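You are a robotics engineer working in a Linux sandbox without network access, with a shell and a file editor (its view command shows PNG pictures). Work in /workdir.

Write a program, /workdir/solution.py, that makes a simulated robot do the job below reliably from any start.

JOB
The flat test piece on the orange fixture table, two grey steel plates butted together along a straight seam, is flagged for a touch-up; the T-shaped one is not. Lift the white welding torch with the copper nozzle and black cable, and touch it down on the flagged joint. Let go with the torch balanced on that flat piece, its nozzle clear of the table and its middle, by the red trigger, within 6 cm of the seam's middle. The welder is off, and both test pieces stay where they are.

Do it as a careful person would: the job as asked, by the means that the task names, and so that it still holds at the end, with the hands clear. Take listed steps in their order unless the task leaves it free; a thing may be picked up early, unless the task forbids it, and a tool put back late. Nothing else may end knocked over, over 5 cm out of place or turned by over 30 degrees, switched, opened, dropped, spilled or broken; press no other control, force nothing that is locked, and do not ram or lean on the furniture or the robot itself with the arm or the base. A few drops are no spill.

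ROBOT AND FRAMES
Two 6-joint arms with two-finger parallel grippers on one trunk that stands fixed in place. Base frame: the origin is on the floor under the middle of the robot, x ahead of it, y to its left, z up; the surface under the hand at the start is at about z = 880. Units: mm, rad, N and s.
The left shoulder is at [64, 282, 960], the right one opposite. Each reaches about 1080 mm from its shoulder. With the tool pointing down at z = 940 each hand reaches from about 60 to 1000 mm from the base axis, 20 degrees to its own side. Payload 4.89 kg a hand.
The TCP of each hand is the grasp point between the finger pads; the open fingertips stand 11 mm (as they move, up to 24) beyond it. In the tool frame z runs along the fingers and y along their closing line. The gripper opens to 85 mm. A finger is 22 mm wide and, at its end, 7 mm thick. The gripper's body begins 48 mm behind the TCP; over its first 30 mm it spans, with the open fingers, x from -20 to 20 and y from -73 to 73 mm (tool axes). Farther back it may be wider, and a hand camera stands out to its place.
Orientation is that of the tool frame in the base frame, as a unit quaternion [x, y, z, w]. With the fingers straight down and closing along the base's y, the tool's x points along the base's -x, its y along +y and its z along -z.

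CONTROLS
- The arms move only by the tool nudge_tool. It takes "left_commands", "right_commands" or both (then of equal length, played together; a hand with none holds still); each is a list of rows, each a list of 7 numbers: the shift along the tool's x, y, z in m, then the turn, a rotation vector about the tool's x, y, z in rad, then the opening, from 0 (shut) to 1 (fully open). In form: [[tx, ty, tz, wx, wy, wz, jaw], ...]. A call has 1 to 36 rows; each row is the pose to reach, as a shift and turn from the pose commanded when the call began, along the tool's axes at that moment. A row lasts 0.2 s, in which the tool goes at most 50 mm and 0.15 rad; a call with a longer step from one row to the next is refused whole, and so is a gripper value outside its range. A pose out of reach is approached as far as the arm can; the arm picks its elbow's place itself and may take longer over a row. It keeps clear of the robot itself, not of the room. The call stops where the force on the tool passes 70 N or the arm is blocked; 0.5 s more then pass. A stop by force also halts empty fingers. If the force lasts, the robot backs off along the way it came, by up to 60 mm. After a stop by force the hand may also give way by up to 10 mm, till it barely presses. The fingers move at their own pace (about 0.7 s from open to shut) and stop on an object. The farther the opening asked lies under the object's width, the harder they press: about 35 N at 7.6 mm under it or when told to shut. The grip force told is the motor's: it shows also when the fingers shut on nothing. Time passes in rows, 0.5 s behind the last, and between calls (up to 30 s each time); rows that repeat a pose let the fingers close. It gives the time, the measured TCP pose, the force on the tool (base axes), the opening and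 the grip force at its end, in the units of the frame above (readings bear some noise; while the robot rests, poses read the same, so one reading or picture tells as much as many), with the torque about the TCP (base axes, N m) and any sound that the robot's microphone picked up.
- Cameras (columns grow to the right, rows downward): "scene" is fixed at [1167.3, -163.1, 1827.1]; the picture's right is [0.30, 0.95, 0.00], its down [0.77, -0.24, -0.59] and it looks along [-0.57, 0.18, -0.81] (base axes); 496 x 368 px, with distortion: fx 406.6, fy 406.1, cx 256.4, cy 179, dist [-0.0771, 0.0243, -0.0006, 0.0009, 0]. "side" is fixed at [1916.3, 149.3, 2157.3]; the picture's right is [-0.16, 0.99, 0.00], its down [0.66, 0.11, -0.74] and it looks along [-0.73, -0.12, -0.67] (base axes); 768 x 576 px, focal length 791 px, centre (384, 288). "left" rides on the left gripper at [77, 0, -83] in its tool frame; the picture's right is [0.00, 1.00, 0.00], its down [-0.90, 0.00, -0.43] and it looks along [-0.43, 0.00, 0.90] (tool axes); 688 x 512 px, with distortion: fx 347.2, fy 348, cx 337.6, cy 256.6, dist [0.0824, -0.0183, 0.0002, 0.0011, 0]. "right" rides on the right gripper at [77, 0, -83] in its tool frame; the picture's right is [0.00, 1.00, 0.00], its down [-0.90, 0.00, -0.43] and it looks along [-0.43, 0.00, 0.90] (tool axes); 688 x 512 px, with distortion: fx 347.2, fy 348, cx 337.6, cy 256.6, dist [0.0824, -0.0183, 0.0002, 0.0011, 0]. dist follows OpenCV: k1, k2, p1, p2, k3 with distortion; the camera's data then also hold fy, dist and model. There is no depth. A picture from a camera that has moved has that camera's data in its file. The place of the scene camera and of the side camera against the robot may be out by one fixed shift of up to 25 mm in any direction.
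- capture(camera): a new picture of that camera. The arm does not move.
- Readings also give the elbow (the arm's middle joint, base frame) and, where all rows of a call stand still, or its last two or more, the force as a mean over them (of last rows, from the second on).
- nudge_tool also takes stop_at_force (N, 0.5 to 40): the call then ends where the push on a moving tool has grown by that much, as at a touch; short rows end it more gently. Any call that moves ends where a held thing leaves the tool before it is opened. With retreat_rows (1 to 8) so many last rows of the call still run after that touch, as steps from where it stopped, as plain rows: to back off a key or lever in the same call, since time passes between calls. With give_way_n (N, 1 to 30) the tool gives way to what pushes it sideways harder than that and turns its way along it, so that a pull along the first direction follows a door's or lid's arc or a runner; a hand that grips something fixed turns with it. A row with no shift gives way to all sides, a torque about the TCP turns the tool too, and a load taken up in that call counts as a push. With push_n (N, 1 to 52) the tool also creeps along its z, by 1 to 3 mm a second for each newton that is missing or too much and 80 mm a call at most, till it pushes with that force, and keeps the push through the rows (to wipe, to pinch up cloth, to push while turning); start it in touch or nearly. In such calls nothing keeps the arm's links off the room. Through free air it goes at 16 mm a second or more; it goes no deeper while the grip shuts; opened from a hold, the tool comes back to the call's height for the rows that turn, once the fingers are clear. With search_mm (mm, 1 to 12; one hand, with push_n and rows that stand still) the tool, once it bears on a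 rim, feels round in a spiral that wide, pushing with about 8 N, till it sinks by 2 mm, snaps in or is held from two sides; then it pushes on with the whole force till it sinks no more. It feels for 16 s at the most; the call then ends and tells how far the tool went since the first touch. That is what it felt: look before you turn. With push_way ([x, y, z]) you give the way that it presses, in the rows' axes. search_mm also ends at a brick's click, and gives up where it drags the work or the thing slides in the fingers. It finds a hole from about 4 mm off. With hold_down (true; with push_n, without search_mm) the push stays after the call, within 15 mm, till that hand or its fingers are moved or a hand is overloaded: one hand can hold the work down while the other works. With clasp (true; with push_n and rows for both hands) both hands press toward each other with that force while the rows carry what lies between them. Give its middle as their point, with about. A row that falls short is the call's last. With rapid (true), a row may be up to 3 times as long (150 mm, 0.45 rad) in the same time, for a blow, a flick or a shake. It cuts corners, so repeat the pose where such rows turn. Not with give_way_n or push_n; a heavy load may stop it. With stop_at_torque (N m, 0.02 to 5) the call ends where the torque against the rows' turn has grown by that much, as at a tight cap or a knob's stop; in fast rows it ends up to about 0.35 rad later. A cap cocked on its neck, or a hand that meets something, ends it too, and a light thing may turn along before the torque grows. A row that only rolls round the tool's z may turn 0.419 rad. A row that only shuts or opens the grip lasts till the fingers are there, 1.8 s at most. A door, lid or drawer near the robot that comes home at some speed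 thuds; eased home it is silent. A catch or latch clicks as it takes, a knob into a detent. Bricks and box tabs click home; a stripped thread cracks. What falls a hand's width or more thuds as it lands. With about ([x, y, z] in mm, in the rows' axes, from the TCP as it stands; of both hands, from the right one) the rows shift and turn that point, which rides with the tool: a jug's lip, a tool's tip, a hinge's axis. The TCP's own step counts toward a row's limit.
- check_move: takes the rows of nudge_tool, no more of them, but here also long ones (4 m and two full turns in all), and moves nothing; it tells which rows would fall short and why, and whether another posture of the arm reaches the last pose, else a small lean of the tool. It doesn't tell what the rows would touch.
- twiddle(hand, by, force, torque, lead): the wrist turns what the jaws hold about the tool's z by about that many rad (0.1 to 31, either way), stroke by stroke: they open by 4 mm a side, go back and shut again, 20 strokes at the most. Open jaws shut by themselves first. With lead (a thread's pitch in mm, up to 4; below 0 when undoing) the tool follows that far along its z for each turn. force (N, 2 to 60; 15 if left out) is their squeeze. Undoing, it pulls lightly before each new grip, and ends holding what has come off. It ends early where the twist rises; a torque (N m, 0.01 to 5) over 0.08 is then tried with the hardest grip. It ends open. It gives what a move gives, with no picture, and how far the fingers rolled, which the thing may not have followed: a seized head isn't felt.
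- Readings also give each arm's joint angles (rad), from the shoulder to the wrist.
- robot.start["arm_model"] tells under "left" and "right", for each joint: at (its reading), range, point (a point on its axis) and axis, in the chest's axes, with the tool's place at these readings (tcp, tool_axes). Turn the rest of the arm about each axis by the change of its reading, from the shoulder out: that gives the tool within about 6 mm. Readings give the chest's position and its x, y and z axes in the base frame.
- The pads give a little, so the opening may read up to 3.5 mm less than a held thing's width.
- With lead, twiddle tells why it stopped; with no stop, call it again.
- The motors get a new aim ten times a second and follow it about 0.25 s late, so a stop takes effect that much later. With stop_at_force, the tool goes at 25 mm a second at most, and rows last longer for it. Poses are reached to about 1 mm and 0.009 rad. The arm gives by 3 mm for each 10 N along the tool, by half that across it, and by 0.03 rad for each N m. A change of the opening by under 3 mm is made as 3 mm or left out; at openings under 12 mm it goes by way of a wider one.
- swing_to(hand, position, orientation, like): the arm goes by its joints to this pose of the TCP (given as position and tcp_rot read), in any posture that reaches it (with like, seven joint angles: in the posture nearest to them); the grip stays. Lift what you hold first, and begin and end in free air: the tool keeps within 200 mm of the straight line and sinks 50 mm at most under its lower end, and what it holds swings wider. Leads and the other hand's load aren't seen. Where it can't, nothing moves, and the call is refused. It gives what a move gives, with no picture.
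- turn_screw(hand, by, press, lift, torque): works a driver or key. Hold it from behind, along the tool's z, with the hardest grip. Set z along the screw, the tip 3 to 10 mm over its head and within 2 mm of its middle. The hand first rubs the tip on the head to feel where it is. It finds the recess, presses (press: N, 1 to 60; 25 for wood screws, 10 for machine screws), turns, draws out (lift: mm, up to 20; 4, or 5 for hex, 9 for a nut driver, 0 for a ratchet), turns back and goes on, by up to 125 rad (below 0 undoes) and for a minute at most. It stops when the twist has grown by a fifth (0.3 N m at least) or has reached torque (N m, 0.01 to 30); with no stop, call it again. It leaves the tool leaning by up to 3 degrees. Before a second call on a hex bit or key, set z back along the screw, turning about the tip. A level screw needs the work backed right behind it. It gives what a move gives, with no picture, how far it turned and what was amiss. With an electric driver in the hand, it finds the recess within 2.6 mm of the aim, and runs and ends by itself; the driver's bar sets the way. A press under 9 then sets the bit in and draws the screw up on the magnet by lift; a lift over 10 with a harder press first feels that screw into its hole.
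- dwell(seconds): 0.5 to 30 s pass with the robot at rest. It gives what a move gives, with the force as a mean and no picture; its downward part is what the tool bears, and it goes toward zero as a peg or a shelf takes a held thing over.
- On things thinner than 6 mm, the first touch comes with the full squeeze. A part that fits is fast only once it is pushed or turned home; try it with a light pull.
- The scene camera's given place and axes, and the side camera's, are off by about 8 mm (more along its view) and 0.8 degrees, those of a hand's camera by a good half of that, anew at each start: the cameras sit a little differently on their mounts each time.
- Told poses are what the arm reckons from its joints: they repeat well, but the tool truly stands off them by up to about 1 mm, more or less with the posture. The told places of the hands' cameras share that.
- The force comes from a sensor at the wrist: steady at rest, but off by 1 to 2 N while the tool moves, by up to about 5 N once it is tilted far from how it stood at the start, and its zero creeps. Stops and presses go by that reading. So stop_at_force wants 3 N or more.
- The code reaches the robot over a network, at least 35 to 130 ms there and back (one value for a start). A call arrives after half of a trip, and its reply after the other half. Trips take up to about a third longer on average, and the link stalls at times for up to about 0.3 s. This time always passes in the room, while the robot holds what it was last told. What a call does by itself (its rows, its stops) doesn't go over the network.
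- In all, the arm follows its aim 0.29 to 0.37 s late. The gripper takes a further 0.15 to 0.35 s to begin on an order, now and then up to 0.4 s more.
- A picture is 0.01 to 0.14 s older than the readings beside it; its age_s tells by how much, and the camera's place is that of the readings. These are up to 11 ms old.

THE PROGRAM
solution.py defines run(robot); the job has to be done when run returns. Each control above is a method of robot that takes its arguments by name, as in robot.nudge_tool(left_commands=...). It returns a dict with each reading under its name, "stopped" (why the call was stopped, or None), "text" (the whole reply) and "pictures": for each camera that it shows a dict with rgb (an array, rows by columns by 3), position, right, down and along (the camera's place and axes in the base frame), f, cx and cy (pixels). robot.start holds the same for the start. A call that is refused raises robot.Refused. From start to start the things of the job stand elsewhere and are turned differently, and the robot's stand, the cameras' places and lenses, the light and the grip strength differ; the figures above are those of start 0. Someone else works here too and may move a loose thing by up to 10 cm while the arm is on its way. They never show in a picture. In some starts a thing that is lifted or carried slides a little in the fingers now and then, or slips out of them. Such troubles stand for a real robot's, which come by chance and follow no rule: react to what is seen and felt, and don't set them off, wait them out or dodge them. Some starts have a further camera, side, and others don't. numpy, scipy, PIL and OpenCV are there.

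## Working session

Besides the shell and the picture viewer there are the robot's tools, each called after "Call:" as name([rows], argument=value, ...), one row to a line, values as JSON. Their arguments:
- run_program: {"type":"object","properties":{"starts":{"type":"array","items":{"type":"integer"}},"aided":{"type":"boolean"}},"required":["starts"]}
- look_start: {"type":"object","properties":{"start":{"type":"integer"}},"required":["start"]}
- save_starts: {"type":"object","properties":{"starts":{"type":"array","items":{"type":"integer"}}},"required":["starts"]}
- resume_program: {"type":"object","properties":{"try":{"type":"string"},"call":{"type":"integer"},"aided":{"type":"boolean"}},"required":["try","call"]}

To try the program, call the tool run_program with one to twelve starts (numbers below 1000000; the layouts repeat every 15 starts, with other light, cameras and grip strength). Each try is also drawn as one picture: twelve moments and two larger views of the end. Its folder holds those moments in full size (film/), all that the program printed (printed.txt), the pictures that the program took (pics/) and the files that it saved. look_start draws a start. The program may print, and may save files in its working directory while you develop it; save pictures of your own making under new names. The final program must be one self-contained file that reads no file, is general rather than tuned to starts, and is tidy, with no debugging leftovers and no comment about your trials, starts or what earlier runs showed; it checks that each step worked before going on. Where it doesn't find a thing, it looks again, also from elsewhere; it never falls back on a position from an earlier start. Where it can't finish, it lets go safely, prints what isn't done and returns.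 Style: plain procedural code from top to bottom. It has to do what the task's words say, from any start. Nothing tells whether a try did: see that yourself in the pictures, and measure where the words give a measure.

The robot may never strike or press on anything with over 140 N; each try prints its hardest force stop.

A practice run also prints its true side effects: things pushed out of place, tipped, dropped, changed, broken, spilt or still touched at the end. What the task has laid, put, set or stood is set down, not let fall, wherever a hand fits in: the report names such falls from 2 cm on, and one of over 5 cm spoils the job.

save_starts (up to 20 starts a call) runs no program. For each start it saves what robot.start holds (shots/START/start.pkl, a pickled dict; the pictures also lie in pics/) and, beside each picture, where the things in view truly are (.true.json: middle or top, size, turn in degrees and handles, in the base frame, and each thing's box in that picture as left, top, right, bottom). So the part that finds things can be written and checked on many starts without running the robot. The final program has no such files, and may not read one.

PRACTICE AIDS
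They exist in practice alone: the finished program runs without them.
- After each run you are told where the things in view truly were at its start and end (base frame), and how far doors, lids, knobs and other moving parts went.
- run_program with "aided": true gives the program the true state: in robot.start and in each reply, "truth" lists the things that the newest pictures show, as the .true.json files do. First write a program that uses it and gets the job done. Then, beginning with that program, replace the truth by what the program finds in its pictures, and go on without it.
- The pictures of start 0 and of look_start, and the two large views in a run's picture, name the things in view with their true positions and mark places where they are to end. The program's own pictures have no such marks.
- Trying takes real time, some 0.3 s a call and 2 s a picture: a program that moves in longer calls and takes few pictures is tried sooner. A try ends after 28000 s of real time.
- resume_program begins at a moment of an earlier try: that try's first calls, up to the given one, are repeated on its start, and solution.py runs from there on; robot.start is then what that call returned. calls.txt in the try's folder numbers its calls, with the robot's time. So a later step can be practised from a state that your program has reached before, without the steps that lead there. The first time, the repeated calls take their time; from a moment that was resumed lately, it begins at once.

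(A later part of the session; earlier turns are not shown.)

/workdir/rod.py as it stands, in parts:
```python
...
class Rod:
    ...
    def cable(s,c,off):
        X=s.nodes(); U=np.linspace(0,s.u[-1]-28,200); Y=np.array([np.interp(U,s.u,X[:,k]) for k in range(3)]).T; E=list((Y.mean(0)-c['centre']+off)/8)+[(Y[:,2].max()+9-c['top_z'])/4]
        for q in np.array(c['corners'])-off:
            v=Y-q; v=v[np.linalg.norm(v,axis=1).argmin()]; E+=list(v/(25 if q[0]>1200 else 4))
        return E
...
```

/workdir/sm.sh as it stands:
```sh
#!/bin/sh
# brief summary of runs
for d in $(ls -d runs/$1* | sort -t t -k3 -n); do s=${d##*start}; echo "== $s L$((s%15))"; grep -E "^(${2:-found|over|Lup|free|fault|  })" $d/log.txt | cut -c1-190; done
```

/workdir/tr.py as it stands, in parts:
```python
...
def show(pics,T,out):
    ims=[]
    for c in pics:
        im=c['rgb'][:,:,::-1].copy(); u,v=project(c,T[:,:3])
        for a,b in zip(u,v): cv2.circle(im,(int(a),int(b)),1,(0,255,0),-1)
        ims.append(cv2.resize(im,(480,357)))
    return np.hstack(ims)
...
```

```bash
cd /workdir && cp m_job.py m_job_v2.py && cat > final.py <<'E'
"""Lays the welding torch on the flat test piece: the right hand carries it, the left leads its stiff cable."""
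import cv2
import numpy as np
from scipy.ndimage import maximum_filter, median_filter
from scipy.spatial.transform import Rotation

# Lengths are in mm and angles in degrees, in the base frame.
UP = np.array([0.0, 0.0, 1.0])
FLAT = np.array([1.0, 1.0, 0.0])
CAMERA = np.array([77.0, 0.0, -83.0])   # a hand camera's place in the tool frame
TABLE = 880.0
PIECE = (100.0, 80.0)                   # a test piece along and across its seam
PIECE_TOP = TABLE + 8
BEAM_WIDTH, BEAM_TOP = 120.0, TABLE + 70
HANDLE_RADIUS = 16.5
GRIP_PITCH, CABLE_PITCH = 20.0, 26.0    # lean of the hands along the handle and along the cable
LEAD = 230.0                            # the left hand's place on the cable, behind its bend
ATTEMPTS = 8

# The torch in its own frame: origin in the middle of the handle, x toward the cable, y toward the
# trigger's side. Each part is a rod: its two ends, its radius and the colour that sets it off.
LIGHT, DARK, RED, COPPER = (0, 0, 1), (-1, 0, 0), (1.5, -1.5, 0), (0.8, -1.6, 0.8)
PARTS = [((-78, 0), (-15, 0), 18.5, LIGHT), ((-5, 0), (50, 0), 17.5, LIGHT), ((62, 0), (80, 0), 13, DARK),
         ((-103, 0), (-87, 0), 15, DARK), ((-170, 0), (-128, 0), 9, LIGHT), ((-204, 18), (-200, 15), 13, DARK),
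         ((-244, 53), (-214, 28), 11, COPPER), ((-64, 27), (-27, 27), 4.5, RED)]
# Where along the handle one colour gives way to the next: place, colour, side on which it lies.
BORDERS = [(-83, LIGHT, 1), (58, LIGHT, -1), (-107, DARK, 1)]
TIP, MIDDLE, SEAT = (-259, 65, 0), (-85, 30, 0), (-75, 0, -HANDLE_RADIUS)
UNDERSIDES = [(-250, 57, -10), (-202, 16, -13), (80, 0, -13)]   # of the nozzle, its ring and the tail

now = {}        # the robot's latest readings
unloaded = {}   # what each wrist read before its fingers shut


# ---------------------------------------------------------------- frames and motion

def ahead(yaw):
    return np.array([np.cos(np.radians(yaw)), np.sin(np.radians(yaw)), 0.0])


def aside(yaw):
    return ahead(yaw - 90)


def tool(yaw, pitch=0.0, roll=0.0):
    """Fingers down, closing across yaw; pitch swings their tips along yaw, roll to its right."""
    return Rotation.from_euler('ZXY', [yaw, -roll, 180 - pitch], degrees=True).as_matrix()


def pose(hand):
    return np.array(now[hand + '_position']), Rotation.from_quat(now[hand + '_tcp_rot']).as_matrix()


def hand_yaw(hand):
    closing = pose(hand)[1][:, 1]
    return np.degrees(np.arctan2(-closing[0], closing[1]))


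def load(hand):
    return np.array(now[hand + '_contact_force']) - unloaded[hand]


def holds(hand):
    return now[hand + '_gripper_width'] > 10 and now[hand + '_finger_force'] > 5


def travel(robot, step=20.0, stop_at_force=None, **ways):
    """Each hand is given (waypoints, opening) and goes through its waypoints in step with the other."""
    legs = {hand: [pose(hand)] + list(points) for hand, (points, _) in ways.items()}
    track = {hand: [] for hand in ways}
    first_hand = next(iter(ways))
    for i in range(len(legs[first_hand]) - 1):
        shift = {hand: leg[i + 1][0] - leg[i][0] for hand, leg in legs.items()}
        turn = {hand: Rotation.from_matrix(leg[i][1].T @ leg[i + 1][1]) for hand, leg in legs.items()}
        count = 1 + int(max(max(np.linalg.norm(shift[h]), 330 * turn[h].magnitude()) for h in ways) / step)
        for hand, leg in legs.items():
            track[hand] += [(leg[i][0] + u * shift[hand], leg[i][1] @ (turn[hand] ** u).as_matrix())
                            for u in np.arange(1, count + 1) / count]
    options = {'stop_at_force': stop_at_force} if stop_at_force else {}
    for first in range(0, len(track[first_hand]), 33):
        for hand, (_, opening) in ways.items():
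            origin, axes = pose(hand)
            rows = [[*(axes.T @ (p - origin) / 1000), *Rotation.from_matrix(axes.T @ r).as_rotvec(), opening]
                    for p, r in track[hand][first:first + 33]]
            options[hand + '_commands'] = np.array(rows + rows[-1:] * 2).tolist()
        now.update(robot.nudge_tool(**options))
        if now['stopped']:
            raise RuntimeError('a move was ' + now['stopped'])
    for hand, (points, opening) in ways.items():
        if np.linalg.norm(pose(hand)[0] - points[-1][0]) > 25:
            raise RuntimeError(f'the {hand} hand fell short of its aim')
        if opening == 0 and not holds(hand):
            raise RuntimeError(f'the {hand} hand has lost its hold')


def shift_hand(robot, hand, shift, opening):
    position, axes = pose(hand)
    travel(robot, **{hand: ([(position + shift, axes)], opening)})


def set_jaws(robot, hand, opening):
    """Opens or shuts the fingers where they are and tells the width they come to."""
    now.update(robot.nudge_tool(**{hand + '_commands': [[0, 0, 0, 0, 0, 0, opening]] * 6}))
    return now[hand + '_gripper_width']


def grip(robot, hand, position, axes, widths):
    """Comes in along the fingers and shuts them; lets go again unless they stop between the two widths."""
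    travel(robot, step=40, **{hand: ([(position - 60 * axes[:, 2], axes)], 0.72)})
    travel(robot, stop_at_force=20, **{hand: ([(position, axes)], 0.72)})
    unloaded[hand] = np.array(now[hand + '_contact_force'])
    if widths[0] < set_jaws(robot, hand, 0) < widths[1]:
        return True
    release(robot, hand)
    return False


def release(robot, hand):
    """Opens the hand gently and draws it up off what it held."""
    set_jaws(robot, hand, 0.52)
    set_jaws(robot, hand, 0.7)
    shift_hand(robot, hand, max(60, TABLE + 170 - pose(hand)[0][2]) * UP, 0.7)


def snap(robot, hand):
    now.update(robot.capture(camera=hand))
    return now['pictures'][hand]


def look(robot, hand, eye, axes):
    """Brings the empty hand's camera to eye and takes a picture."""
    travel(robot, step=40, **{hand: ([(eye - axes @ CAMERA, axes)], 1)})
    return snap(robot, hand)


# ---------------------------------------------------------------- reading pictures

def sample(picture, points):
    """Logarithm of the colour at which the picture shows each point; NaN out of view or behind a finger."""
    if 'log' not in picture:
        picture['log'] = np.log(cv2.GaussianBlur(picture['rgb'].astype('f4'), (0, 0), 0.7) + 12)
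        v, u = np.indices(picture['rgb'].shape[:2])
        picture['log'][(v > picture['cy'] + 45) & (abs(u - picture['cx']) > 95)] = np.nan
    ray = points - picture['position']
    depth = np.maximum(ray @ picture['along'], 1e-3)
    x, y = (np.clip(ray @ picture[axis] / depth, -1.4, 1.4) for axis in ('right', 'down'))
    k1, k2, p1, p2, k3 = picture.get('dist', np.zeros(5))
    r2 = x * x + y * y
    gain = 1 + r2 * (k1 + r2 * (k2 + r2 * k3))
    u = (x * gain + 2 * p1 * x * y + p2 * (r2 + 2 * x * x)) * picture['f'] + picture['cx']
    v = (y * gain + p1 * (r2 + 2 * y * y) + 2 * p2 * x * y) * picture.get('fy', picture['f']) + picture['cy']
    u, v = (c.astype('f4').reshape(-1, c.shape[-1]) for c in (u, v))
    colours = cv2.remap(picture['log'], u, v, cv2.INTER_LINEAR, borderValue=(np.nan,) * 3)
    return colours.reshape(points.shape)


def plane(xs, ys, z):
    return np.stack(np.broadcast_arrays(xs[:, None], ys[None, :], float(z)), axis=-1)


def greyness(picture, points):
    """1 on bare steel, 0 on the orange table, a half where the picture doesn't tell."""
    colours = sample(picture, points)
    return np.nan_to_num(np.clip((colours[..., 2] - colours[..., 0] + 0.9) / 0.5, 0, 1), nan=0.5)


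def beam_edge_in(picture):
    """The x at which the nearer beam begins, from a picture taken beyond it; None where it doesn't show."""
    xs, ys = picture['position'][0] + np.arange(-320, -40, 2.0), picture['position'][1] + np.arange(30, 180, 3.0)
    steel = np.quantile(greyness(picture, plane(xs, ys, BEAM_TOP)), 0.3, axis=1)
    rise = np.array([steel[i:i + 15].mean() - steel[i - 20:i].mean() for i in range(20, len(xs) - 15)])
    return xs[20 + rise.argmax()] - 4 if rise.max() > 0.6 else None


def plates_in(picture):
    """The test pieces in the picture, the flattest first: middle and flatness (above 0 for a butt joint)."""
    xs, ys = picture['position'][0] + np.arange(-220, 330, 2.0), picture['position'][1] + np.arange(-400, 400, 2.0)
    grey = greyness(picture, plane(xs, ys, PIECE_TOP))
    patch = plane(np.arange(-80, 81, 2.0), np.arange(-80, 81, 2.0), 0)
    yaws, fits = np.arange(0, 180, 3), []
    for yaw in yaws:
        outside = np.maximum(abs(patch @ ahead(yaw)) - PIECE[0] / 2, abs(patch @ aside(yaw)) - PIECE[1] / 2)
        plate, rim = (outside < 0) & (outside > -12), (outside >= 0) & (outside < 12)
        fits.append(cv2.filter2D(grey, -1, plate / plate.sum() - rim / rim.sum()))
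    fit = np.max(fits, axis=0)
    found = []
    for i, j in np.argwhere((fit == maximum_filter(fit, 41)) & (fit > 0.45)):
        middle, yaw = np.array([xs[i], ys[j], PIECE_TOP]), yaws[np.argmax([f[i, j] for f in fits])]
        across = plane(np.arange(-35, 36.0), np.arange(-32, 33.0), 0) @ np.array([ahead(yaw), aside(yaw), UP])
        profile = np.median(np.nan_to_num(sample(picture, middle + across)[..., 1]), axis=0)
        # A butt joint is an even face with one thin dark line; an upright plate shades a broad band.
        face = median_filter(profile, 11)
        found.append((middle, (face - profile)[26:39].max() - np.ptp(face)))
    return sorted(found, key=lambda plate: -plate[1])


def plate_near(picture, place, distance):
    return next((plate for plate in plates_in(picture) if np.linalg.norm(plate[0] - place) < distance), None)


def torch_axes(poses):
    """A torch pose is x, y, z, yaw, pitch (nozzle down) and roll (trigger up)."""
    return Rotation.from_euler('ZYX', poses[..., 3:] * [1, -1, 1], degrees=True).as_matrix()


def on_torch(torch, points):
    return torch[:3] + np.array(points) @ torch_axes(torch).T


def torch_match(pictures, poses, gap, spacing):
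    """How well the torch's outline at each pose is borne out, by colours gap mm to either side of it."""
    centres, directions, radii, colours = [], [], [], []
    for start, end, radius, colour in PARTS:
        start, end = np.array([*start, 0.0]), np.array([*end, 0.0])
        length = np.linalg.norm(end - start)
        count = 1 + int(length / spacing)
        centres += [start + (end - start) * (i + 0.5) / count for i in range(count)]
        directions += [(end - start) / length] * count
        radii += [radius] * count
        colours += [colour] * count
    places, border_colours, sides = map(np.array, zip(*BORDERS))
    centres += [(place, 0, 0) for place in places]
    directions += [(1, 0, 0)] * len(places)
    axes = torch_axes(poses).transpose(0, 2, 1)
    centres, directions = poses[:, None, :3] + np.array(centres) @ axes, np.array(directions) @ axes
    radii, n = np.array(radii)[:, None], len(radii)
    weights = np.tile([1.0] * n + [n / 12] * len(places), 2)
    total = 0
    for picture in pictures:
        normal = np.cross(directions, centres - picture['position'])
        normal /= np.linalg.norm(normal, axis=-1, keepdims=True)
        front = np.cross(directions, normal)
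        steps = []
        for side in (-1, 1):
            inner = sample(picture, centres[:, :n] + side * normal[:, :n] * np.maximum(radii - gap, 0))
            outer = sample(picture, centres[:, :n] + side * normal[:, :n] * (radii + gap))
            steps.append(((inner - outer) * colours).sum(-1))
            face = centres[:, n:] + 13 * front[:, n:] + 5 * side * normal[:, n:]
            reach = directions[:, n:] * sides[:, None] * gap
            steps.append(((sample(picture, face + reach) - sample(picture, face - reach)) * border_colours).sum(-1))
        total = total + np.nan_to_num(np.tanh(1.5 * np.concatenate(steps, axis=1))) @ weights / weights.sum()
    return total / len(pictures)


def fit_torch(pictures, guess, spread):
    """Narrows a cloud of poses around the guess down to the best match; gives that pose and its match."""
    rng = np.random.default_rng(0)
    mean, cover = np.array(guess, float), np.diag(np.square(spread))
    for gap in np.geomspace(7, 1.5, 16):
        poses = rng.multivariate_normal(mean, cover, 400)
        best = poses[np.argsort(torch_match(pictures, poses, gap, 7))[-40:]]
        cover = 0.35 * cover + 0.65 * (best - mean).T @ (best - mean) / len(best)
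        mean = best.mean(axis=0)
    return mean, torch_match(pictures, mean[None], 3, 7)[0]


def torch_in(pictures):
    """The torch's pose from a search around the light spots of the pictures, and its match."""
    spots = []
    for z in TABLE + np.array([20, 55, 90]):
        grid = plane(np.arange(300, 1150, 3.0), np.arange(-500, 550, 3.0), z)
        blue = [np.nan_to_num(sample(picture, grid)[..., 2], nan=4) for picture in pictures]
        light = np.mean([cv2.blur(b, (9, 9)) - cv2.blur(b, (31, 31)) for b in blue], axis=0)[::3, ::3]
        spots += list(grid[::3, ::3][light >= np.sort(light, axis=None)[-250]])
    poses = np.array([[*spot, yaw, 0, 0] for spot in spots for yaw in range(-40, 160, 5)])
    match = np.concatenate([torch_match(pictures, part, 8, 25) for part in np.array_split(poses, 10)])
    fits = []
    for _ in range(4):
        guess = poses[match.argmax()]
        fits.append(fit_torch(pictures, guess, [8, 8, 14, 3, 4, 8]))
        match[np.linalg.norm(poses[:, :2] - guess[:2], axis=1) < 40] = -1
    return max(fits, key=lambda fit: fit[1])


def cable_in(pictures, xs, ys, zs):
    """Follows a dark round cable along x through the given box: its points, and how clearly they show."""
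    clear = np.zeros((len(xs), len(ys), len(zs)))
    for picture in pictures:
        for k, z in enumerate(zs):
            colours = sample(picture, plane(xs, ys, z))
            tint = 1 - np.exp(-np.ptp(colours, axis=-1))
            shade = colours.max(axis=-1) + 1.5 * tint
            flank = np.minimum(np.roll(shade, 7, axis=1), np.roll(shade, -7, axis=1))
            core = np.mean([np.roll(shade, i, axis=1) for i in range(-3, 4)], axis=0)
            clear[..., k] += np.nan_to_num(np.tanh(flank - core) - 0.5 * np.clip(tint - 0.15, 0, 0.3))
    best = [clear[0]]
    for layer in clear[1:]:
        best.append(layer + np.maximum(maximum_filter(best[-1], (5, 1)), maximum_filter(best[-1], (5, 3)) - 0.15))
    js, ks = np.indices(clear[0].shape)
    j, k = np.unravel_index(best[-1].argmax(), js.shape)
    points, seen = [], []
    for i in reversed(range(len(xs))):
        near = np.where((abs(js - j) <= 2) & (abs(ks - k) <= 1), best[i] - 0.15 * (ks != k), -np.inf)
        j, k = np.unravel_index(near.argmax(), js.shape)
        points.append((xs[i], ys[j], zs[k]))
        seen.append(clear[i, j, k])
    return np.array(points), np.mean(seen)


# ---------------------------------------------------------------- finding things

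def find_beam(robot):
    for eye in ((830, -430, 1220), (830, -250, 1220), (740, -330, 1230)):
        edge = beam_edge_in(look(robot, 'right', eye, tool(85)))
        if edge is not None:
            return edge
    raise RuntimeError('the beam was not found')


def find_piece(robot):
    """Middle of the flat piece's seam. Close looks from opposite sides cancel the camera's own offset."""
    for eye in ((430, 110, 1280), (540, 260, 1280), (400, -20, 1300), (420, 420, 1300)):
        for place, _ in plates_in(look(robot, 'left', eye, tool(0, -10))):
            close = [plate_near(look(robot, 'left', place + [-40, 0, 290] - 70 * ahead(yaw), tool(yaw)), place, 40)
                     for yaw in (85, -85)]
            if all(close) and close[0][1] + close[1][1] > 0:
                return (close[0][0] + close[1][0]) / 2
    raise RuntimeError('the flat test piece was not found')


def piece_again(robot, piece):
    """Looks past the held torch to see whether the piece was moved meanwhile; gives its place."""
    for dx, dy in ((-40, 260), (40, 330)):
        eye = (piece[0] + dx, max(piece[1] + dy / 2, pose('right')[0][1] + dy), 1280)
        plate = plate_near(look(robot, 'left', eye, tool(0, -5)), piece, 130)
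        if plate and np.linalg.norm(plate[0] - piece) < 20:
            break
        if plate and plate[1] > -0.05:
            return plate[0]
    return piece


def find_torch(robot, last_held):
    """The torch's pose, from pairs of views along the table; first those near where it was last held, if it was."""
    stations = [(765, -400), (620, -250), (480, -250), (520, -20), (700, -100), (560, 150)]
    if last_held is not None:
        stations.sort(key=lambda station: np.linalg.norm(last_held[:2] - [0, 200] - station))
    for x, y in stations:
        torch, match = torch_in([look(robot, 'right', (x + dx, y - dx / 2, 1225), tool(85)) for dx in (65, -65)])
        if match > 0.33:
            return torch
    raise RuntimeError('the torch was not found')


# ---------------------------------------------------------------- taking up torch and cable

def carrying(position, yaw, pitch=0.0):
    """The right hand's pose with the handle at position; far out, the wrist leans back to stay in reach."""
    stretch = np.hypot(position[0] - 60, position[1] + 420) + 0.25 * (position[2] - TABLE)
    return position, tool(yaw, GRIP_PITCH + pitch, np.clip((stretch - 925) / 4, 0, 12))


def to_bend(yaw):
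    """From the handle to the set bend in the cable, which a resting torch has on top of a beam."""
    return 340 * ahead(yaw) + 58 * aside(yaw)


def pick_up(robot, torch, piece, edge):
    """Takes the torch by its handle, behind the trigger, after a last look from close by, and lifts it."""
    yaw = torch[3]
    eye = torch[:3] - 150 * ahead(yaw) - 30 * aside(yaw) + 200 * UP
    picture = look(robot, 'right', eye, carrying(eye + 60 * aside(yaw), yaw, -15)[1])
    if torch[2] < TABLE + 45 and abs(torch[4]) < 7:
        on_piece = np.linalg.norm((on_torch(torch, SEAT) - piece)[:2]) < 75
        torch = np.array([*torch[:2], (PIECE_TOP if on_piece else TABLE) + HANDLE_RADIUS, yaw, 0, 0])
    torch, match = fit_torch([picture], torch, [12, 12, 0, 4, 0, 4])
    if match < 0.4:
        raise RuntimeError('the torch is no longer where it was seen')
    # Gripped with a sideways lean, the torch turns its bent neck upward when the hand comes upright.
    yaw, lean = torch[3], (GRIP_PITCH + torch[4], 10)
    place = torch[:3] + 2 * ahead(yaw) + 8 * UP
    if not grip(robot, 'right', place, tool(yaw, *lean), (30, 44)):
        raise RuntimeError('the fingers missed the handle')
    # The nozzle droops as the handle rises: bring it away from the beam, so that it can't hook under it.
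    tip = on_torch(torch, TIP)
    if torch[0] > edge + BEAM_WIDTH and tip[2] < BEAM_TOP - 10:
        away = np.clip(edge + BEAM_WIDTH + 38 - tip[0], 0, 45)
        yaw, place = yaw + away / 7, place + [away / 3, 0, 0]
    above = np.array([place[0] - 10, place[1], max(TABLE + 135, place[2] + 50)])
    travel(robot, right=([(place + rise * UP, tool(yaw, *lean)) for rise in (10, 45)] + [carrying(above, yaw)], 0))


def draw_back(robot, edge):
    """Turns the torch into line with its cable, then pulls the cable in over the beams to the left hand's reach."""
    start_yaw = hand_yaw('right')
    bend = pose('right')[0] + to_bend(start_yaw)
    end = np.array([min(edge - 252, 410), np.clip(bend[1] - 210, 40, 60), TABLE + 110])
    turned = np.array([bend[0] + 25, end[1] + to_bend(29)[1], 0])
    way = []
    for u in np.arange(1, 6) / 5:
        yaw = start_yaw + (33 - start_yaw) * u
        way.append(carrying((bend + (turned - bend) * u - to_bend(yaw)) * FLAT + (TABLE + 165) * UP, yaw))
    way += [carrying((way[-1][0] + end) / 2 + 15 * UP, 30), carrying(end, 29)]
    travel(robot, right=(way, 0))


def take_cable(robot):
    """The left hand grips the cable LEAD mm behind its bend."""
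    x, y, _ = pose('right')[0] + to_bend(hand_yaw('right')) + [LEAD, 0, 0]
    pictures = []
    for sideways in ((110, 0), (220,), (330, -60)):
        pictures += [look(robot, 'left', (x - 215, y + dy, TABLE + 300), tool(0, CABLE_PITCH)) for dy in sideways]
        points, clear = cable_in(pictures, np.arange(x - 120, x + 41, 4.0), np.arange(y - 130, y + 330, 2.0),
                                 TABLE + np.arange(70, 210, 3.0))
        near = points[abs(points[:, 0] - x) <= 30]
        slope, place = np.polyfit(near[:, 0] - x, near, 1)
        axes = tool(np.degrees(np.arctan(slope[1])), CABLE_PITCH)
        if clear > 0.75 and grip(robot, 'left', place + 2 * UP, axes, (12, 26)):
            return
    raise RuntimeError('the cable was not caught')


# ---------------------------------------------------------------- laying the torch down

def resting_place(piece, edge):
    """The handle's place and yaw that put the torch's weight over the piece and the cable's bend on the beam."""
    side = min(13, edge - 69 - piece[0])
    yaw = np.degrees(np.arccos(np.clip((edge - 13 - piece[0] - side) / 355, 0, 0.7))) + 7
    return piece + 75 * ahead(yaw) + side * aside(yaw), yaw


def grip_offset(robot):
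    """How far toward the cable of the handle's middle the right hand has it by now."""
    position, yaw = pose('right')[0], hand_yaw('right')
    torch, match = fit_torch([snap(robot, 'right')], [*(position - 12 * UP), yaw, 4, 5], [9, 9, 4, 2, 4, 5])
    return (position - torch[:3]) @ ahead(yaw) if match > 0.25 else 0.0


def swing_over(robot, handle, yaw):
    """Both hands swing torch and cable across, a little past their places. Then the left feeds the cable back
    and low over the beam, where it lies slack instead of arching up and tipping the torch on to its nozzle."""
    leftward = np.clip((handle[1] - 130) / 210, 0, 1)
    over = np.array([handle[0] - 10 - 30 * leftward, min(handle[1] + 120 - 30 * leftward, 420), TABLE + 170])
    cable_yaw = 32 - 24 * leftward
    start, start_yaw, lead_yaw = pose('right')[0], hand_yaw('right'), hand_yaw('left')
    lead_from, lead_to = pose('left')[0] - start - to_bend(start_yaw), 0.97 * LEAD * ahead(cable_yaw) + 35 * UP
    right, left = [], []
    for u in np.arange(1, 7) / 6:
        share = np.array([u, u, min(1, 2.5 * u)])
        place, turn = start + (over - start) * share, start_yaw + (yaw - 9 - start_yaw) * u
        right.append((place, tool(turn, GRIP_PITCH)))
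        left.append((place + to_bend(turn) + lead_from + (lead_to - lead_from) * share,
                     tool(lead_yaw + (cable_yaw + 13 - lead_yaw) * u, CABLE_PITCH + 5 * u)))
    travel(robot, right=(right, 0), left=(left, 0))
    place, axes = handle + grip_offset(robot) * ahead(yaw) + 48 * UP, tool(yaw, GRIP_PITCH)
    lead = (handle + to_bend(yaw) + 1.04 * LEAD * ahead(3)) * FLAT + (BEAM_TOP + 27) * UP
    lead_axes = tool(3, CABLE_PITCH - 9, 17 * leftward - 12)
    travel(robot, right=([(place + 20 * UP, axes)], 0), left=([(lead + 25 * UP, lead_axes)], 0))
    travel(robot, step=8, right=([(place, axes)], 0), left=([(lead, lead_axes)], 0))


def bear_down(robot):
    """Lowers the right hand till what lies under the torch carries it, and a little more."""
    for _ in range(40):
        missing = 6 - load('right')[2]
        if missing < 2.5:
            return
        shift_hand(robot, 'right', -min(0.4 * missing, 6) * UP, 0)
    raise RuntimeError('the torch met nothing to rest on')


def let_cable_go(robot):
    """Follows the cable's sideways pull till it is slack, so that it doesn't spring, lets go and moves aside."""
    if holds('left'):
        along = ahead(hand_yaw('left'))
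        for _ in range(4):
            pull = load('left') @ along * along
            sideways = load('left') - pull
            if np.linalg.norm(sideways) < 2:
                break
            shift_hand(robot, 'left', np.clip(5 * sideways, -20, 20) + 0.5 * pull, 0)
        release(robot, 'left')
    position, axes = pose('left')
    clear = position + max(0, TABLE + 200 - position[2]) * UP
    travel(robot, step=40, left=([(clear, axes), (np.array([600, 620, 1200]), tool(0))], 1))


def check_rest(robot, piece):
    """Looks at the torch just let go: where the piece is now, and what is wrong with the way it lies, or None."""
    handle, yaw = pose('right')[0] * FLAT, hand_yaw('right')
    eye = handle - 100 * ahead(yaw) + (TABLE + 245) * UP
    pictures = [look(robot, 'right', eye - back * aside(yaw), tool(yaw - 90)) for back in (30, 130)]
    torch, match = fit_torch(pictures, [*handle[:2], PIECE_TOP + HANDLE_RADIUS, yaw, 0, 0], [12, 12, 5, 5, 2, 6])
    plate = plate_near(pictures[0], piece, 120) or plate_near(pictures[1], piece, 120)
    if match < 0.3 or plate is None:
        return piece, 'the torch is not seen on the flat piece'
    middle, seat = on_torch(torch, [MIDDLE, SEAT])
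    if np.linalg.norm((middle - plate[0])[:2]) > 52 or np.linalg.norm((seat - plate[0])[:2]) > 38:
        return plate[0], 'the torch lies too far from the seam'
    if on_torch(torch, UNDERSIDES)[:, 2].min() - seat[2] + PIECE_TOP - TABLE < 4:
        return piece, 'the torch touches the table'
    return piece, None


def withdraw_right(robot):
    """Takes the empty right hand straight up, clear of the work."""
    shift_hand(robot, 'right', max(0, TABLE + 230 - pose('right')[0][2]) * UP, 0.7)


def give_up(robot, piece, edge):
    """Leaves both hands empty and clear; a torch still held is set down on the piece first."""
    let_cable_go(robot)
    if holds('right'):
        handle, yaw = resting_place(piece, edge)
        position, axes = pose('right')
        travel(robot, right=([(position * FLAT + (TABLE + 165) * UP, axes)]
                             + [carrying(handle + rise * UP, yaw) for rise in (157, 60)], 0))
        bear_down(robot)
        release(robot, 'right')
    withdraw_right(robot)


def run(robot):
    now.update(robot.start)
    edge = piece = last_held = None
    for _ in range(ATTEMPTS):
        try:
            if edge is None:
                edge = find_beam(robot)
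            if piece is None:
                piece = find_piece(robot)
            let_cable_go(robot)
            if not holds('right'):
                withdraw_right(robot)
                pick_up(robot, find_torch(robot, last_held), piece, edge)
            draw_back(robot, edge)
            piece = piece_again(robot, piece)
            take_cable(robot)
            swing_over(robot, *resting_place(piece, edge))
            bear_down(robot)
            let_cable_go(robot)
            release(robot, 'right')
            piece, fault = check_rest(robot, piece)
        except (RuntimeError, robot.Refused) as trouble:
            fault = str(trouble)
        if fault is None:
            withdraw_right(robot)
            return
        last_held = pose('right')[0]
    print('Not done: the torch is not resting on the flat piece as asked, since', fault)
    try:
        give_up(robot, piece, edge)
    except (RuntimeError, robot.Refused) as trouble:
        print('Not done: the hands are not clear, since', trouble)
E
cat > dev2.py <<'E'


# ---- development wrapper
import pickle as _pk
LOG=open('log.txt','w'); REC=[]; TR={}
def log(*a): print(*a,file=LOG,flush=True)
def _f(v,n=0): return ','.join(f'{x:.{n}f}' for x in np.atleast_1d(v))
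def note(*a): log(*[_f(x,2 if np.abs(x).max()<2 else 0) if isinstance(x,(np.ndarray,list,float,np.floating)) else x for x in a])
def true_torch(T):
    if not all('welding torch'+k in T for k in ('',' nozzle',' trigger')): return None
    t=T['welding torch']; H=np.array(t['handles'][0],float); N=np.array(T['welding torch nozzle']['centre'],float); g=T['welding torch trigger']
    A=np.array([[-228,40,0],[-85.5,29.6,0],[0,-300,0.]]); Bv=np.array([N-H,np.array(t['centre'])-H,300*np.array(g['axis'])*np.sign(np.array(g['axis'])@aside(t['yaw']+130))])
    Q=Rotation.align_vectors(Bv,A,weights=[1,.01,1])[0].as_matrix(); a=Q[:,0]; l=-Q[:,1]
    return dict(H=H,Q=Q,N=N,mid=np.array(t['centre'],float),ypr=np.degrees([np.arctan2(a[1],a[0]),np.arcsin(a[2]),-np.arcsin(l[2])]),clr=(H-252*a-57*l)[2]-890)
class Spy:
    def __init__(s,r): s.r=r; s.start=r.start; s.Refused=r.Refused; s.n=0; s.see(r.start)
    def see(s,r):
        T={t['name']:t for t in r.get('truth',[])}; TR.update(T); return T
    def __getattr__(s,k):
        def f(**a):
            r=getattr(s.r,k)(**a); s.n+=1
            e=dict(n=s.n,call=k,args=a,r={q:v for q,v in r.items() if q not in ('pictures','truth')})
            if k=='capture': e['T']=s.see(r); e['torch']=true_torch(e['T'])
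            REC.append(e); _pk.dump(REC,open('rec.pkl','wb'))
            return r
        return f
def mark(robot,tag,cam='scene'):
    s=f'{tag:6s} c{robot.n} t{now["time_s"]:.0f}'
    for h in ('right','left'):
        if now[h+'_gripper_width']<55: s+=f' {h[0].upper()} {_f(pose(h)[0])} w{now[h+"_gripper_width"]:.0f} F {_f(now[h+"_contact_force"],1)}'
    if 'truth' in robot.start and cam:
        robot.capture(camera=cam); REC[-1]['tag']=tag+'_'; t=REC[-1]['torch']
        if t:
            s+=f" T {_f(t['H'])} ypr {_f(t['ypr'],1)} clr {t['clr']:.0f} nz {t['N'][2]:.0f}"
            if now['right_gripper_width']<50: d=t['Q'].T@(pose('right')[0]-t['H']); s+=f" s{d[0]:.0f} sag{d[2]:.0f} g{now['right_finger_force']:.0f}"
            if t['H'][2]<915 and t['H'][0]<680: s+=f" d {np.linalg.norm(t['mid']-TR['butt joint test piece']['centre']-[0,0,7]):.0f}"
    log(s)
def wrap(name,before=None,after=None):
    g=globals()[name]
    def f(*a,**k):
        if before: before(*a)
        try: r=g(*a,**k)
        except Exception as e:
            if not hasattr(e,'told'): e.told=1; note('fault',name,str(e)[:70],pose('right')[0],pose('left')[0])
            raise
        if after: return after(r,*a) or r
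        return r
    globals()[name]=f
FITS=[]
wrap('fit_torch',after=lambda r,*a:FITS.append(r))
wrap('find_beam',after=lambda r,*a:note('edge',r)); wrap('find_piece',after=lambda r,*a:note('found',r)); wrap('piece_again',after=lambda r,*a:note('again',r))
wrap('torch_in',after=lambda r,*a:note('torch',*r)); wrap('find_torch'); wrap('pick_up',after=lambda r,*a:note('close',*FITS[-1]))
wrap('cable_in',after=lambda r,*a:note('cable',r[0][10],r[1]))
wrap('draw_back',after=lambda r,b,*a:mark(b,'stage')); wrap('take_cable',after=lambda r,b:mark(b,'grip',None)); wrap('grip_offset',before=lambda b:mark(b,'over'),after=lambda r,b:note('hand',*FITS[-1],r))
wrap('swing_over'); wrap('bear_down',after=lambda r,b:mark(b,'press')); wrap('let_cable_go'); wrap('withdraw_right'); wrap('release')
FORCE=[0]
def _rest(r,*a):
    t,m=FITS[-1]; note('rest',t,m,'clr',on_torch(t,UNDERSIDES)[:,2]-on_torch(t,SEAT)[2]+8,r[1])
    if FORCE[0]>0: FORCE[0]-=1; return r[0],'forced'
wrap('check_rest',before=lambda b,*a:mark(b,'free'),after=_rest)
_run=run
def run(robot): _run(Spy(robot))
E
cat > mk.sh <<'E'
cat final.py dev2.py > solution.py; [ -n "$1" ] && echo "$1" >> solution.py; python3 -c "import ast;ast.parse(open('solution.py').read())"
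E
sh mk.sh "FORCE[0]=2"; python3 -m pyflakes final.py 2>&1 | head; awk 'length>120' final.py; wc -l final.py
```

```text
python3.13: No module named pyflakes
544 final.py
```

Call:
run_program(starts=[62,64,67,73], aided=true)

```text
start 62: the program ran to its end; ended at 338 s after 175 calls; force stops 0; side effects: none; picture: runs/034_start62/film.png
truly, at the start (base frame, mm): welding torch middle [869.0, -214.0, 896.0], turned -50.0 degrees; butt joint test piece middle [545.0, 58.0, 884.0], turned -132.0 degrees; toggle clamp arm middle [630.0, -435.0, 1013.0], turned to -0.1 degrees (shut -3.0, open 78.0); clamp piston rod middle [540.0, -435.0, 968.0], slid to -0.1 (shut -4.0, open 50.0); steel beam workpiece middle [722.0, 215.0, 925.0], turned -90.0 degrees; T-joint test piece middle [495.0, 390.0, 902.0], turned -90.0 degrees; clamp valve lever middle [309.0, -306.0, 848.0], turned to 50.0 degrees (shut -50.0, open 50.0); side pusher valve lever middle [309.0, -151.0, 848.0], turned to 50.0 degrees (shut -50.0, open 50.0); side pusher pad middle [807.0, -35.0, 930.0], slid to 1.0 (shut -22.0, open 3.0)
truly, at the end (base frame, mm): welding torch middle [524.0, 54.0, 904.0], turned -52.0 degrees; butt joint test piece middle [545.0, 58.0, 884.0], turned -132.0 degrees; welding torch trigger middle [536.0, 92.0, 904.0], slid to -0.0 (shut 0.0, open 4.0); welding torch nozzle middle [483.0, -84.0, 900.0], turned -52.0 degrees; toggle clamp arm middle [631.0, 795.0, 1013.0], turned to -0.1 degrees (shut -3.0, open 78.0); clamp piston rod middle [540.0, 795.0, 968.0], slid to -0.1 (shut -4.0, open 50.0); steel beam workpiece middle [722.0, 215.0, 925.0], turned -90.0 degrees; side pusher pad middle [807.0, -35.0, 930.0], slid to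 1.0 (shut -22.0, open 3.0); side pusher valve lever middle [309.0, -151.0, 848.0], turned to 50.0 degrees (shut -50.0, open 50.0); T-joint test piece middle [495.0, 390.0, 902.0], turned -90.0 degrees
truly, parts that move: toggle clamp arm turns from -3 (shut) to 78 (open) degrees: -0.1 at the start, -0.1 to -0.1 on the way, -0.1 at the end; clamp piston rod slides from -4 (shut) to 50 (open) mm: -0.1 at the start, -0.1 to -0.1 on the way, -0.1 at the end; clamp valve lever turns from -50 (shut) to 50 (open) degrees: 50 at the start, 50 to 50 on the way, 50 at the end; side pusher valve lever turns from -50 (shut) to 50 (open) degrees: 50 at the start, 50 to 50 on the way, 50 at the end; side pusher pad slides from -22 (shut) to 3 (open) mm: 1 at the start, 0.9 to 1 on the way, 1 at the end; toggle clamp arm turns from -3 (shut) to 78 (open) degrees: -0.1 at the start, -0.1 to -0.1 on the way, -0.1 at the end; toggle clamp arm turns from -3 (shut) to 78 (open) degrees: -0.1 at the start, -0.1 to -0.1 on the way, -0.1 at the end; welding torch trigger slides from 0 (shut) to 4 (open) mm: -0 at the start, -0 to -0 on the way, -0 at the end

start 64: the program ran to its end; ended at 445 s after 251 calls; force stops 0; side effects: torch was dropped, not set down; picture: runs/034_start64/film.png
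truly, at the start (base frame, mm): welding torch middle [819.0, -263.0, 896.0], turned -50.0 degrees; butt joint test piece middle [398.0, -45.0, 884.0], turned -132.0 degrees; toggle clamp arm middle [581.0, -485.0, 1013.0], turned to -0.1 degrees (shut -3.0, open 78.0); clamp piston rod middle [490.0, -485.0, 968.0], slid to -0.1 (shut -4.0, open 50.0); steel beam workpiece middle [671.0, 165.0, 925.0], turned -90.0 degrees; T-joint test piece middle [445.0, 340.0, 902.0], turned -90.0 degrees; clamp valve lever middle [259.0, -356.0, 848.0], turned to 50.0 degrees (shut -50.0, open 50.0); side pusher pad middle [757.0, -85.0, 930.0], slid to 1.0 (shut -22.0, open 3.0); side pusher valve lever middle [259.0, -201.0, 848.0], turned to 50.0 degrees (shut -50.0, open 50.0); welding torch nozzle middle [784.0, -403.0, 896.0], turned -50.0 degrees
truly, at the end (base frame, mm): welding torch middle [388.0, -43.0, 905.0], turned -63.0 degrees; butt joint test piece middle [402.0, -43.0, 884.0], turned -133.0 degrees; welding torch trigger middle [407.0, -9.0, 905.0], slid to -0.0 (shut 0.0, open 4.0); toggle clamp arm middle [581.0, 745.0, 1013.0], turned to -0.1 degrees (shut -3.0, open 78.0); welding torch nozzle middle [323.0, -173.0, 907.0], turned -60.0 degrees; clamp piston rod middle [490.0, 745.0, 968.0], slid to -0.1 (shut -4.0, open 50.0); side pusher valve lever middle [259.0, -201.0, 848.0], turned to 50.0 degrees (shut -50.0, open 50.0); side pusher pad middle [757.0, 375.0, 930.0], slid to 1.0 (shut -22.0, open 3.0); steel beam workpiece middle [671.0, 165.0, 925.0], turned -90.0 degrees; clamp valve lever middle [259.0, -356.0, 848.0], turned to 50.0 degrees (shut -50.0, open 50.0); side pusher pad middle [757.0, -85.0, 930.0], slid to 1.0 (shut -22.0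, open 3.0); T-joint test piece middle [445.0, 340.0, 902.0], turned -90.0 degrees
truly, parts that move: toggle clamp arm turns from -3 (shut) to 78 (open) degrees: -0.1 at the start, -0.1 to -0.1 on the way, -0.1 at the end; clamp piston rod slides from -4 (shut) to 50 (open) mm: -0.1 at the start, -0.1 to -0.1 on the way, -0.1 at the end; clamp valve lever turns from -50 (shut) to 50 (open) degrees: 50 at the start, 50 to 50 on the way, 50 at the end; side pusher pad slides from -22 (shut) to 3 (open) mm: 1 at the start, 0.9 to 1 on the way, 1 at the end; side pusher valve lever turns from -50 (shut) to 50 (open) degrees: 50 at the start, 50 to 50 on the way, 50 at the end; toggle clamp arm turns from -3 (shut) to 78 (open) degrees: -0.1 at the start, -0.1 to -0.1 on the way, -0.1 at the end; welding torch trigger slides from 0 (shut) to 4 (open) mm: -0 at the start, -0 to -0 on the way, -0 at the end; toggle clamp arm turns from -3 (shut) to 78 (open) degrees: -0.1 at the start, -0.1 to -0.1 on the way, -0.1 at the end

start 67: the program ran to its end; ended at 325 s after 169 calls; force stops 0; side effects: none; picture: runs/034_start67/film.png
truly, at the start (base frame, mm): welding torch middle [869.0, -164.0, 896.0], turned -50.0 degrees; butt joint test piece middle [562.0, 271.0, 884.0], turned -100.0 degrees; toggle clamp arm middle [631.0, -385.0, 1013.0], turned to -0.1 degrees (shut -3.0, open 78.0); clamp piston rod middle [540.0, -385.0, 968.0], slid to -0.1 (shut -4.0, open 50.0); steel beam workpiece middle [722.0, 265.0, 925.0], turned -90.0 degrees; T-joint test piece middle [495.0, 440.0, 902.0], turned -90.0 degrees; side pusher pad middle [807.0, 475.0, 930.0], slid to 1.0 (shut -22.0, open 3.0); clamp valve lever middle [309.0,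 -256.0, 848.0], turned to 50.0 degrees (shut -50.0, open 50.0); side pusher valve lever middle [309.0, -101.0, 848.0], turned to 50.0 degrees (shut -50.0, open 50.0); welding torch nozzle middle [834.0, -303.0, 896.0], turned -50.0 degrees; side pusher pad middle [807.0, 15.0, 930.0], slid to 1.0 (shut -22.0, open 3.0); end pusher valve lever middle [309.0, -449.0, 848.0], turned to -50.0 degrees (shut -50.0, open 50.0); side pusher pad middle [807.0, -465.0, 930.0], slid to 1.0 (shut -22.0, open 3.0)
truly, at the end (base frame, mm): welding torch middle [544.0, 264.0, 904.0], turned -46.0 degrees; butt joint test piece middle [562.0, 271.0, 884.0], turned -100.0 degrees; welding torch trigger middle [552.0, 303.0, 905.0], slid to -0.0 (shut 0.0, open 4.0); welding torch nozzle middle [518.0, 122.0, 899.0], turned -46.0 degrees; steel beam workpiece middle [722.0, 265.0, 925.0], turned -90.0 degrees; T-joint test piece middle [495.0, 440.0, 902.0], turned -90.0 degrees; toggle clamp arm middle [631.0, 845.0, 1013.0], turned to -0.1 degrees (shut -3.0, open 78.0); clamp piston rod middle [540.0, 845.0, 968.0], slid to -0.1 (shut -4.0, open 50.0); side pusher pad middle [807.0, 475.0, 930.0], slid to 1.0 (shut -22.0, open 3.0); side pusher pad middle [807.0, 15.0, 930.0], slid to 1.0 (shut -22.0, open 3.0)
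truly, parts that move: toggle clamp arm turns from -3 (shut) to 78 (open) degrees: -0.1 at the start, -0.1 to -0.1 on the way, -0.1 at the end; clamp piston rod slides from -4 (shut) to 50 (open) mm: -0.1 at the start, -0.1 to -0.1 on the way, -0.1 at the end; side pusher pad slides from -22 (shut) to 3 (open) mm: 1 at the start, 0.8 to 1 on the way, 1 at the end; clamp valve lever turns from -50 (shut) to 50 (open) degrees: 50 at the start, 50 to 50 on the way, 50 at the end; side pusher valve lever turns from -50 (shut) to 50 (open) degrees: 50 at the start, 50 to 50 on the way, 50 at the end; end pusher valve lever turns from -50 (shut) to 50 (open) degrees: -50 at the start, -50 to -50 on the way, -50 at the end; toggle clamp arm turns from -3 (shut) to 78 (open) degrees: -0.1 at the start, -0.1 to -0.1 on the way, -0.1 at the end; toggle clamp arm turns from -3 (shut) to 78 (open) degrees: -0.1 at the start, -0.1 to -0.1 on the way, -0.1 at the end

start 73: the program ran to its end; ended at 290 s after 153 calls; force stops 0; side effects: none; picture: runs/034_start73/film.png
truly, at the start (base frame, mm): welding torch middle [869.0, -164.0, 896.0], turned -50.0 degrees; butt joint test piece middle [503.0, 180.0, 884.0], turned -20.0 degrees; steel beam workpiece middle [722.0, 265.0, 925.0], turned -90.0 degrees; toggle clamp arm middle [631.0, -385.0, 1013.0], turned to -0.1 degrees (shut -3.0, open 78.0); clamp piston rod middle [540.0, -385.0, 968.0], slid to -0.1 (shut -4.0, open 50.0); T-joint test piece middle [495.0, 440.0, 902.0], turned -90.0 degrees; side pusher valve lever middle [309.0, -101.0, 848.0], turned to 50.0 degrees (shut -50.0, open 50.0); side pusher pad middle [807.0, 15.0, 930.0], slid to 1.0 (shut -22.0, open 3.0); clamp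 valve lever middle [309.0, -256.0, 848.0], turned to 50.0 degrees (shut -50.0, open 50.0); welding torch nozzle middle [834.0, -303.0, 896.0], turned -50.0 degrees; welding torch trigger middle [880.0, -125.0, 896.0], slid to -0.0 (shut 0.0, open 4.0); clamp piston rod middle [890.0, -385.0, 968.0], slid to -0.1 (shut -4.0, open 50.0)
truly, at the end (base frame, mm): welding torch middle [485.0, 183.0, 904.0], turned -59.0 degrees; butt joint test piece middle [503.0, 180.0, 884.0], turned -20.0 degrees; welding torch trigger middle [502.0, 219.0, 905.0], slid to -0.0 (shut 0.0, open 4.0); welding torch nozzle middle [428.0, 51.0, 900.0], turned -59.0 degrees; steel beam workpiece middle [722.0, 265.0, 925.0], turned -90.0 degrees; T-joint test piece middle [495.0, 440.0, 902.0], turned -90.0 degrees; side pusher valve lever middle [309.0, -101.0, 848.0], turned to 50.0 degrees (shut -50.0, open 50.0); side pusher pad middle [807.0, 15.0, 930.0], slid to 1.0 (shut -22.0, open 3.0)
truly, parts that move: toggle clamp arm turns from -3 (shut) to 78 (open) degrees: -0.1 at the start, -0.1 to -0.1 on the way, -0.1 at the end; clamp piston rod slides from -4 (shut) to 50 (open) mm: -0.1 at the start, -0.1 to -0.1 on the way, -0.1 at the end; side pusher valve lever turns from -50 (shut) to 50 (open) degrees: 50 at the start, 50 to 50 on the way, 50 at the end; side pusher pad slides from -22 (shut) to 3 (open) mm: 1 at the start, 0.9 to 1 on the way, 1 at the end; clamp valve lever turns from -50 (shut) to 50 (open) degrees: 50 at the start, 50 to 50 on the way, 50 at the end; welding torch trigger slides from 0 (shut) to 4 (open) mm: -0 at the start, -0 to -0 on the way, -0 at the end; toggle clamp arm turns from -3 (shut) to 78 (open) degrees: -0.1 at the start, -0.1 to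 -0.1 on the way, -0.1 at the end; toggle clamp arm turns from -3 (shut) to 78 (open) degrees: -0.1 at the start, -0.1 to -0.1 on the way, -0.1 at the end
```

```bash
cd /workdir && ./sm.sh 034 "grip|free|fault|rest" | cut -c1-150
```

```text
== 62 L2
fault pick_up a move was stopped in row 7 (right hand): the held thing left the tool 914,-131,995 600,620,1199
grip   c43 t87 R 413,41,991 w36 F 10.2,0.9,-12.1 L 969,111,995 w14 F 1.1,0.2,0.7
free   c60 t124 T 570,127,905 ypr 77.4,0.1,-4.0 clr 11 nz 902 d 26
rest 576,124,902,77,-2,-9 0.67 clr 11,13,6 None
grip   c88 t175 R 412,59,990 w36 F 5.6,4.5,-11.7 L 963,359,1013 w14 F 2.4,1.2,0.1
free   c108 t215 T 570,130,905 ypr 77.8,0.3,-2.3 clr 11 nz 902 d 26
rest 576,127,902,78,-1,-2 0.66 clr 16,13,9 None
fault pick_up a move was stopped in row 6 (right hand): the held thing left the tool 568,134,996 600,620,1200
grip   c148 t288 R 411,60,989 w36 F 5.2,4.6,-11.6 L 962,359,1017 w14 F -0.4,0.0,0.5
free   c169 t329 T 571,130,906 ypr 77.8,1.3,-1.1 clr 9 nz 900 d 25
rest 577,127,903,78,-1,-5 0.67 clr 12,12,10 None
== 64 L4
grip   c34 t67 R 348,40,990 w36 F 11.4,-0.7,-12.0 L 903,96,1003 w15 F -2.0,-0.3,0.1
free   c56 t108 T 455,29,907 ypr 59.2,2.0,0.0 clr 8 nz 899 d 25
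rest 455,37,907,59,0,-6 0.60 clr 8,9,13 None
fault pick_up a move was stopped in row 8 (right hand): the held thing left the tool 439,31,1015 600,620,1200
grip   c98 t180 R 350,61,991 w36 F 11.6,4.5,-11.0 L 903,288,1056 w18 F -3.1,-0.5,-0.5
free   c123 t225 T 450,23,903 ypr 64.5,-2.7,0.6 clr 25 nz 914 d 19
rest 449,31,903,64,-4,13 0.66 clr 39,24,1 the torch touches the table
grip   c153 t276 R 348,61,991 w36 F 6.0,3.7,-11.4 L 899,309,1027 w16 F -5.3,-0.9,-0.6
free   c178 t320 T 446,24,903 ypr 65.3,-4.2,-5.2 clr 26 nz 916 d 21
rest 445,32,904,65,-6,-8 0.64 clr 25,23,-5 the torch touches the table
fault draw_back a move was stopped in row 5 (right hand): the held thing left the tool 387,23,1045 601,620,1200
grip   c221 t394 R 349,60,992 w36 F 9.3,5.1,-11.9 L 901,324,1023 w16 F -7.2,-2.2,-0.5
free   c245 t437 T 448,23,904 ypr 67.2,-0.7,0.0 clr 17 nz 907 d 20
rest 448,32,904,67,-2,11 0.66 clr 31,19,6 None
== 67 L7
grip   c36 t79 R 403,40,991 w36 F 10.1,2.0,-11.3 L 958,114,1006 w14 F -2.0,-0.2,0.2
free   c61 t129 T 582,342,907 ypr 83.7,2.1,-1.2 clr 7 nz 898 d 24
rest 583,344,908,83,-1,-13 0.65 clr 5,10,9 None
grip   c89 t180 R 410,57,991 w36 F 5.4,5.0,-10.4 L 957,369,1022 w16 F -3.1,-1.8,0.1
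free   c112 t223 T 582,345,906 ypr 84.1,1.8,0.0 clr 8 nz 899 d 23
rest 584,347,906,84,0,-0 0.63 clr 14,11,12 None
grip   c140 t274 R 410,57,992 w36 F 5.3,3.8,-10.8 L 959,368,1023 w21 F 2.5,2.6,-0.3
free   c163 t317 T 582,345,907 ypr 84.1,2.0,0.0 clr 8 nz 899 d 23
rest 584,348,907,83,-0,-5 0.64 clr 11,11,11 None
== 73 L13
grip   c31 t64 R 410,41,992 w36 F 9.1,1.2,-10.7 L 965,112,989 w14 F -2.9,-1.3,0.3
free   c50 t104 T 539,252,905 ypr 71.3,0.0,-1.1 clr 14 nz 904 d 23
rest 532,255,898,71,-1,-2 0.69 clr 16,13,9 None
grip   c78 t155 R 408,61,990 w36 F 3.4,4.5,-11.1 L 958,388,1011 w20 F 3.3,2.7,-0.6
free   c98 t193 T 540,253,906 ypr 70.7,1.5,-0.0 clr 9 nz 900 d 22
rest 535,256,898,71,1,1 0.70 clr 14,11,13 None
grip   c126 t243 R 408,61,990 w36 F 2.7,4.3,-11.0 L 959,394,1006 w19 F 7.0,4.0,-0.8
free   c147 t282 T 541,254,906 ypr 70.7,1.3,-1.2 clr 9 nz 900 d 22
rest 535,257,898,71,1,-0 0.70 clr 13,10,13 None
```

```bash
cd /workdir && cat > x_job.py <<'E'
def _run(robot):
    now.update(robot.start)
    T=TR['welding torch']; H=np.array(T['handles'][0],float); edge=H[0]-251; piece=np.array([0,0,0.])
    torch=np.array([*H,80,0,0])
    try: pick_up(robot,torch,piece,edge)
    except RuntimeError: mark(robot,'fell'); return
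    mark(robot,'lift')
    p,_=pose('right'); yaw=hand_yaw('right')
    for i in range(10):
        try: travel(robot,right=([carrying(p+[-40,20,40],yaw-10),carrying(p+[-10,40,45],yaw-3),carrying(p+[-40,-10,50],yaw-10),carrying(p+[-10,0,40],yaw)],0))
        except RuntimeError as e: note('X',str(e)[:40],pose('right')[0]); mark(robot,'fell'); return
        mark(robot,'m')
E
cat final.py dev2.py x_job.py > solution.py
```

```text
(no output)
```

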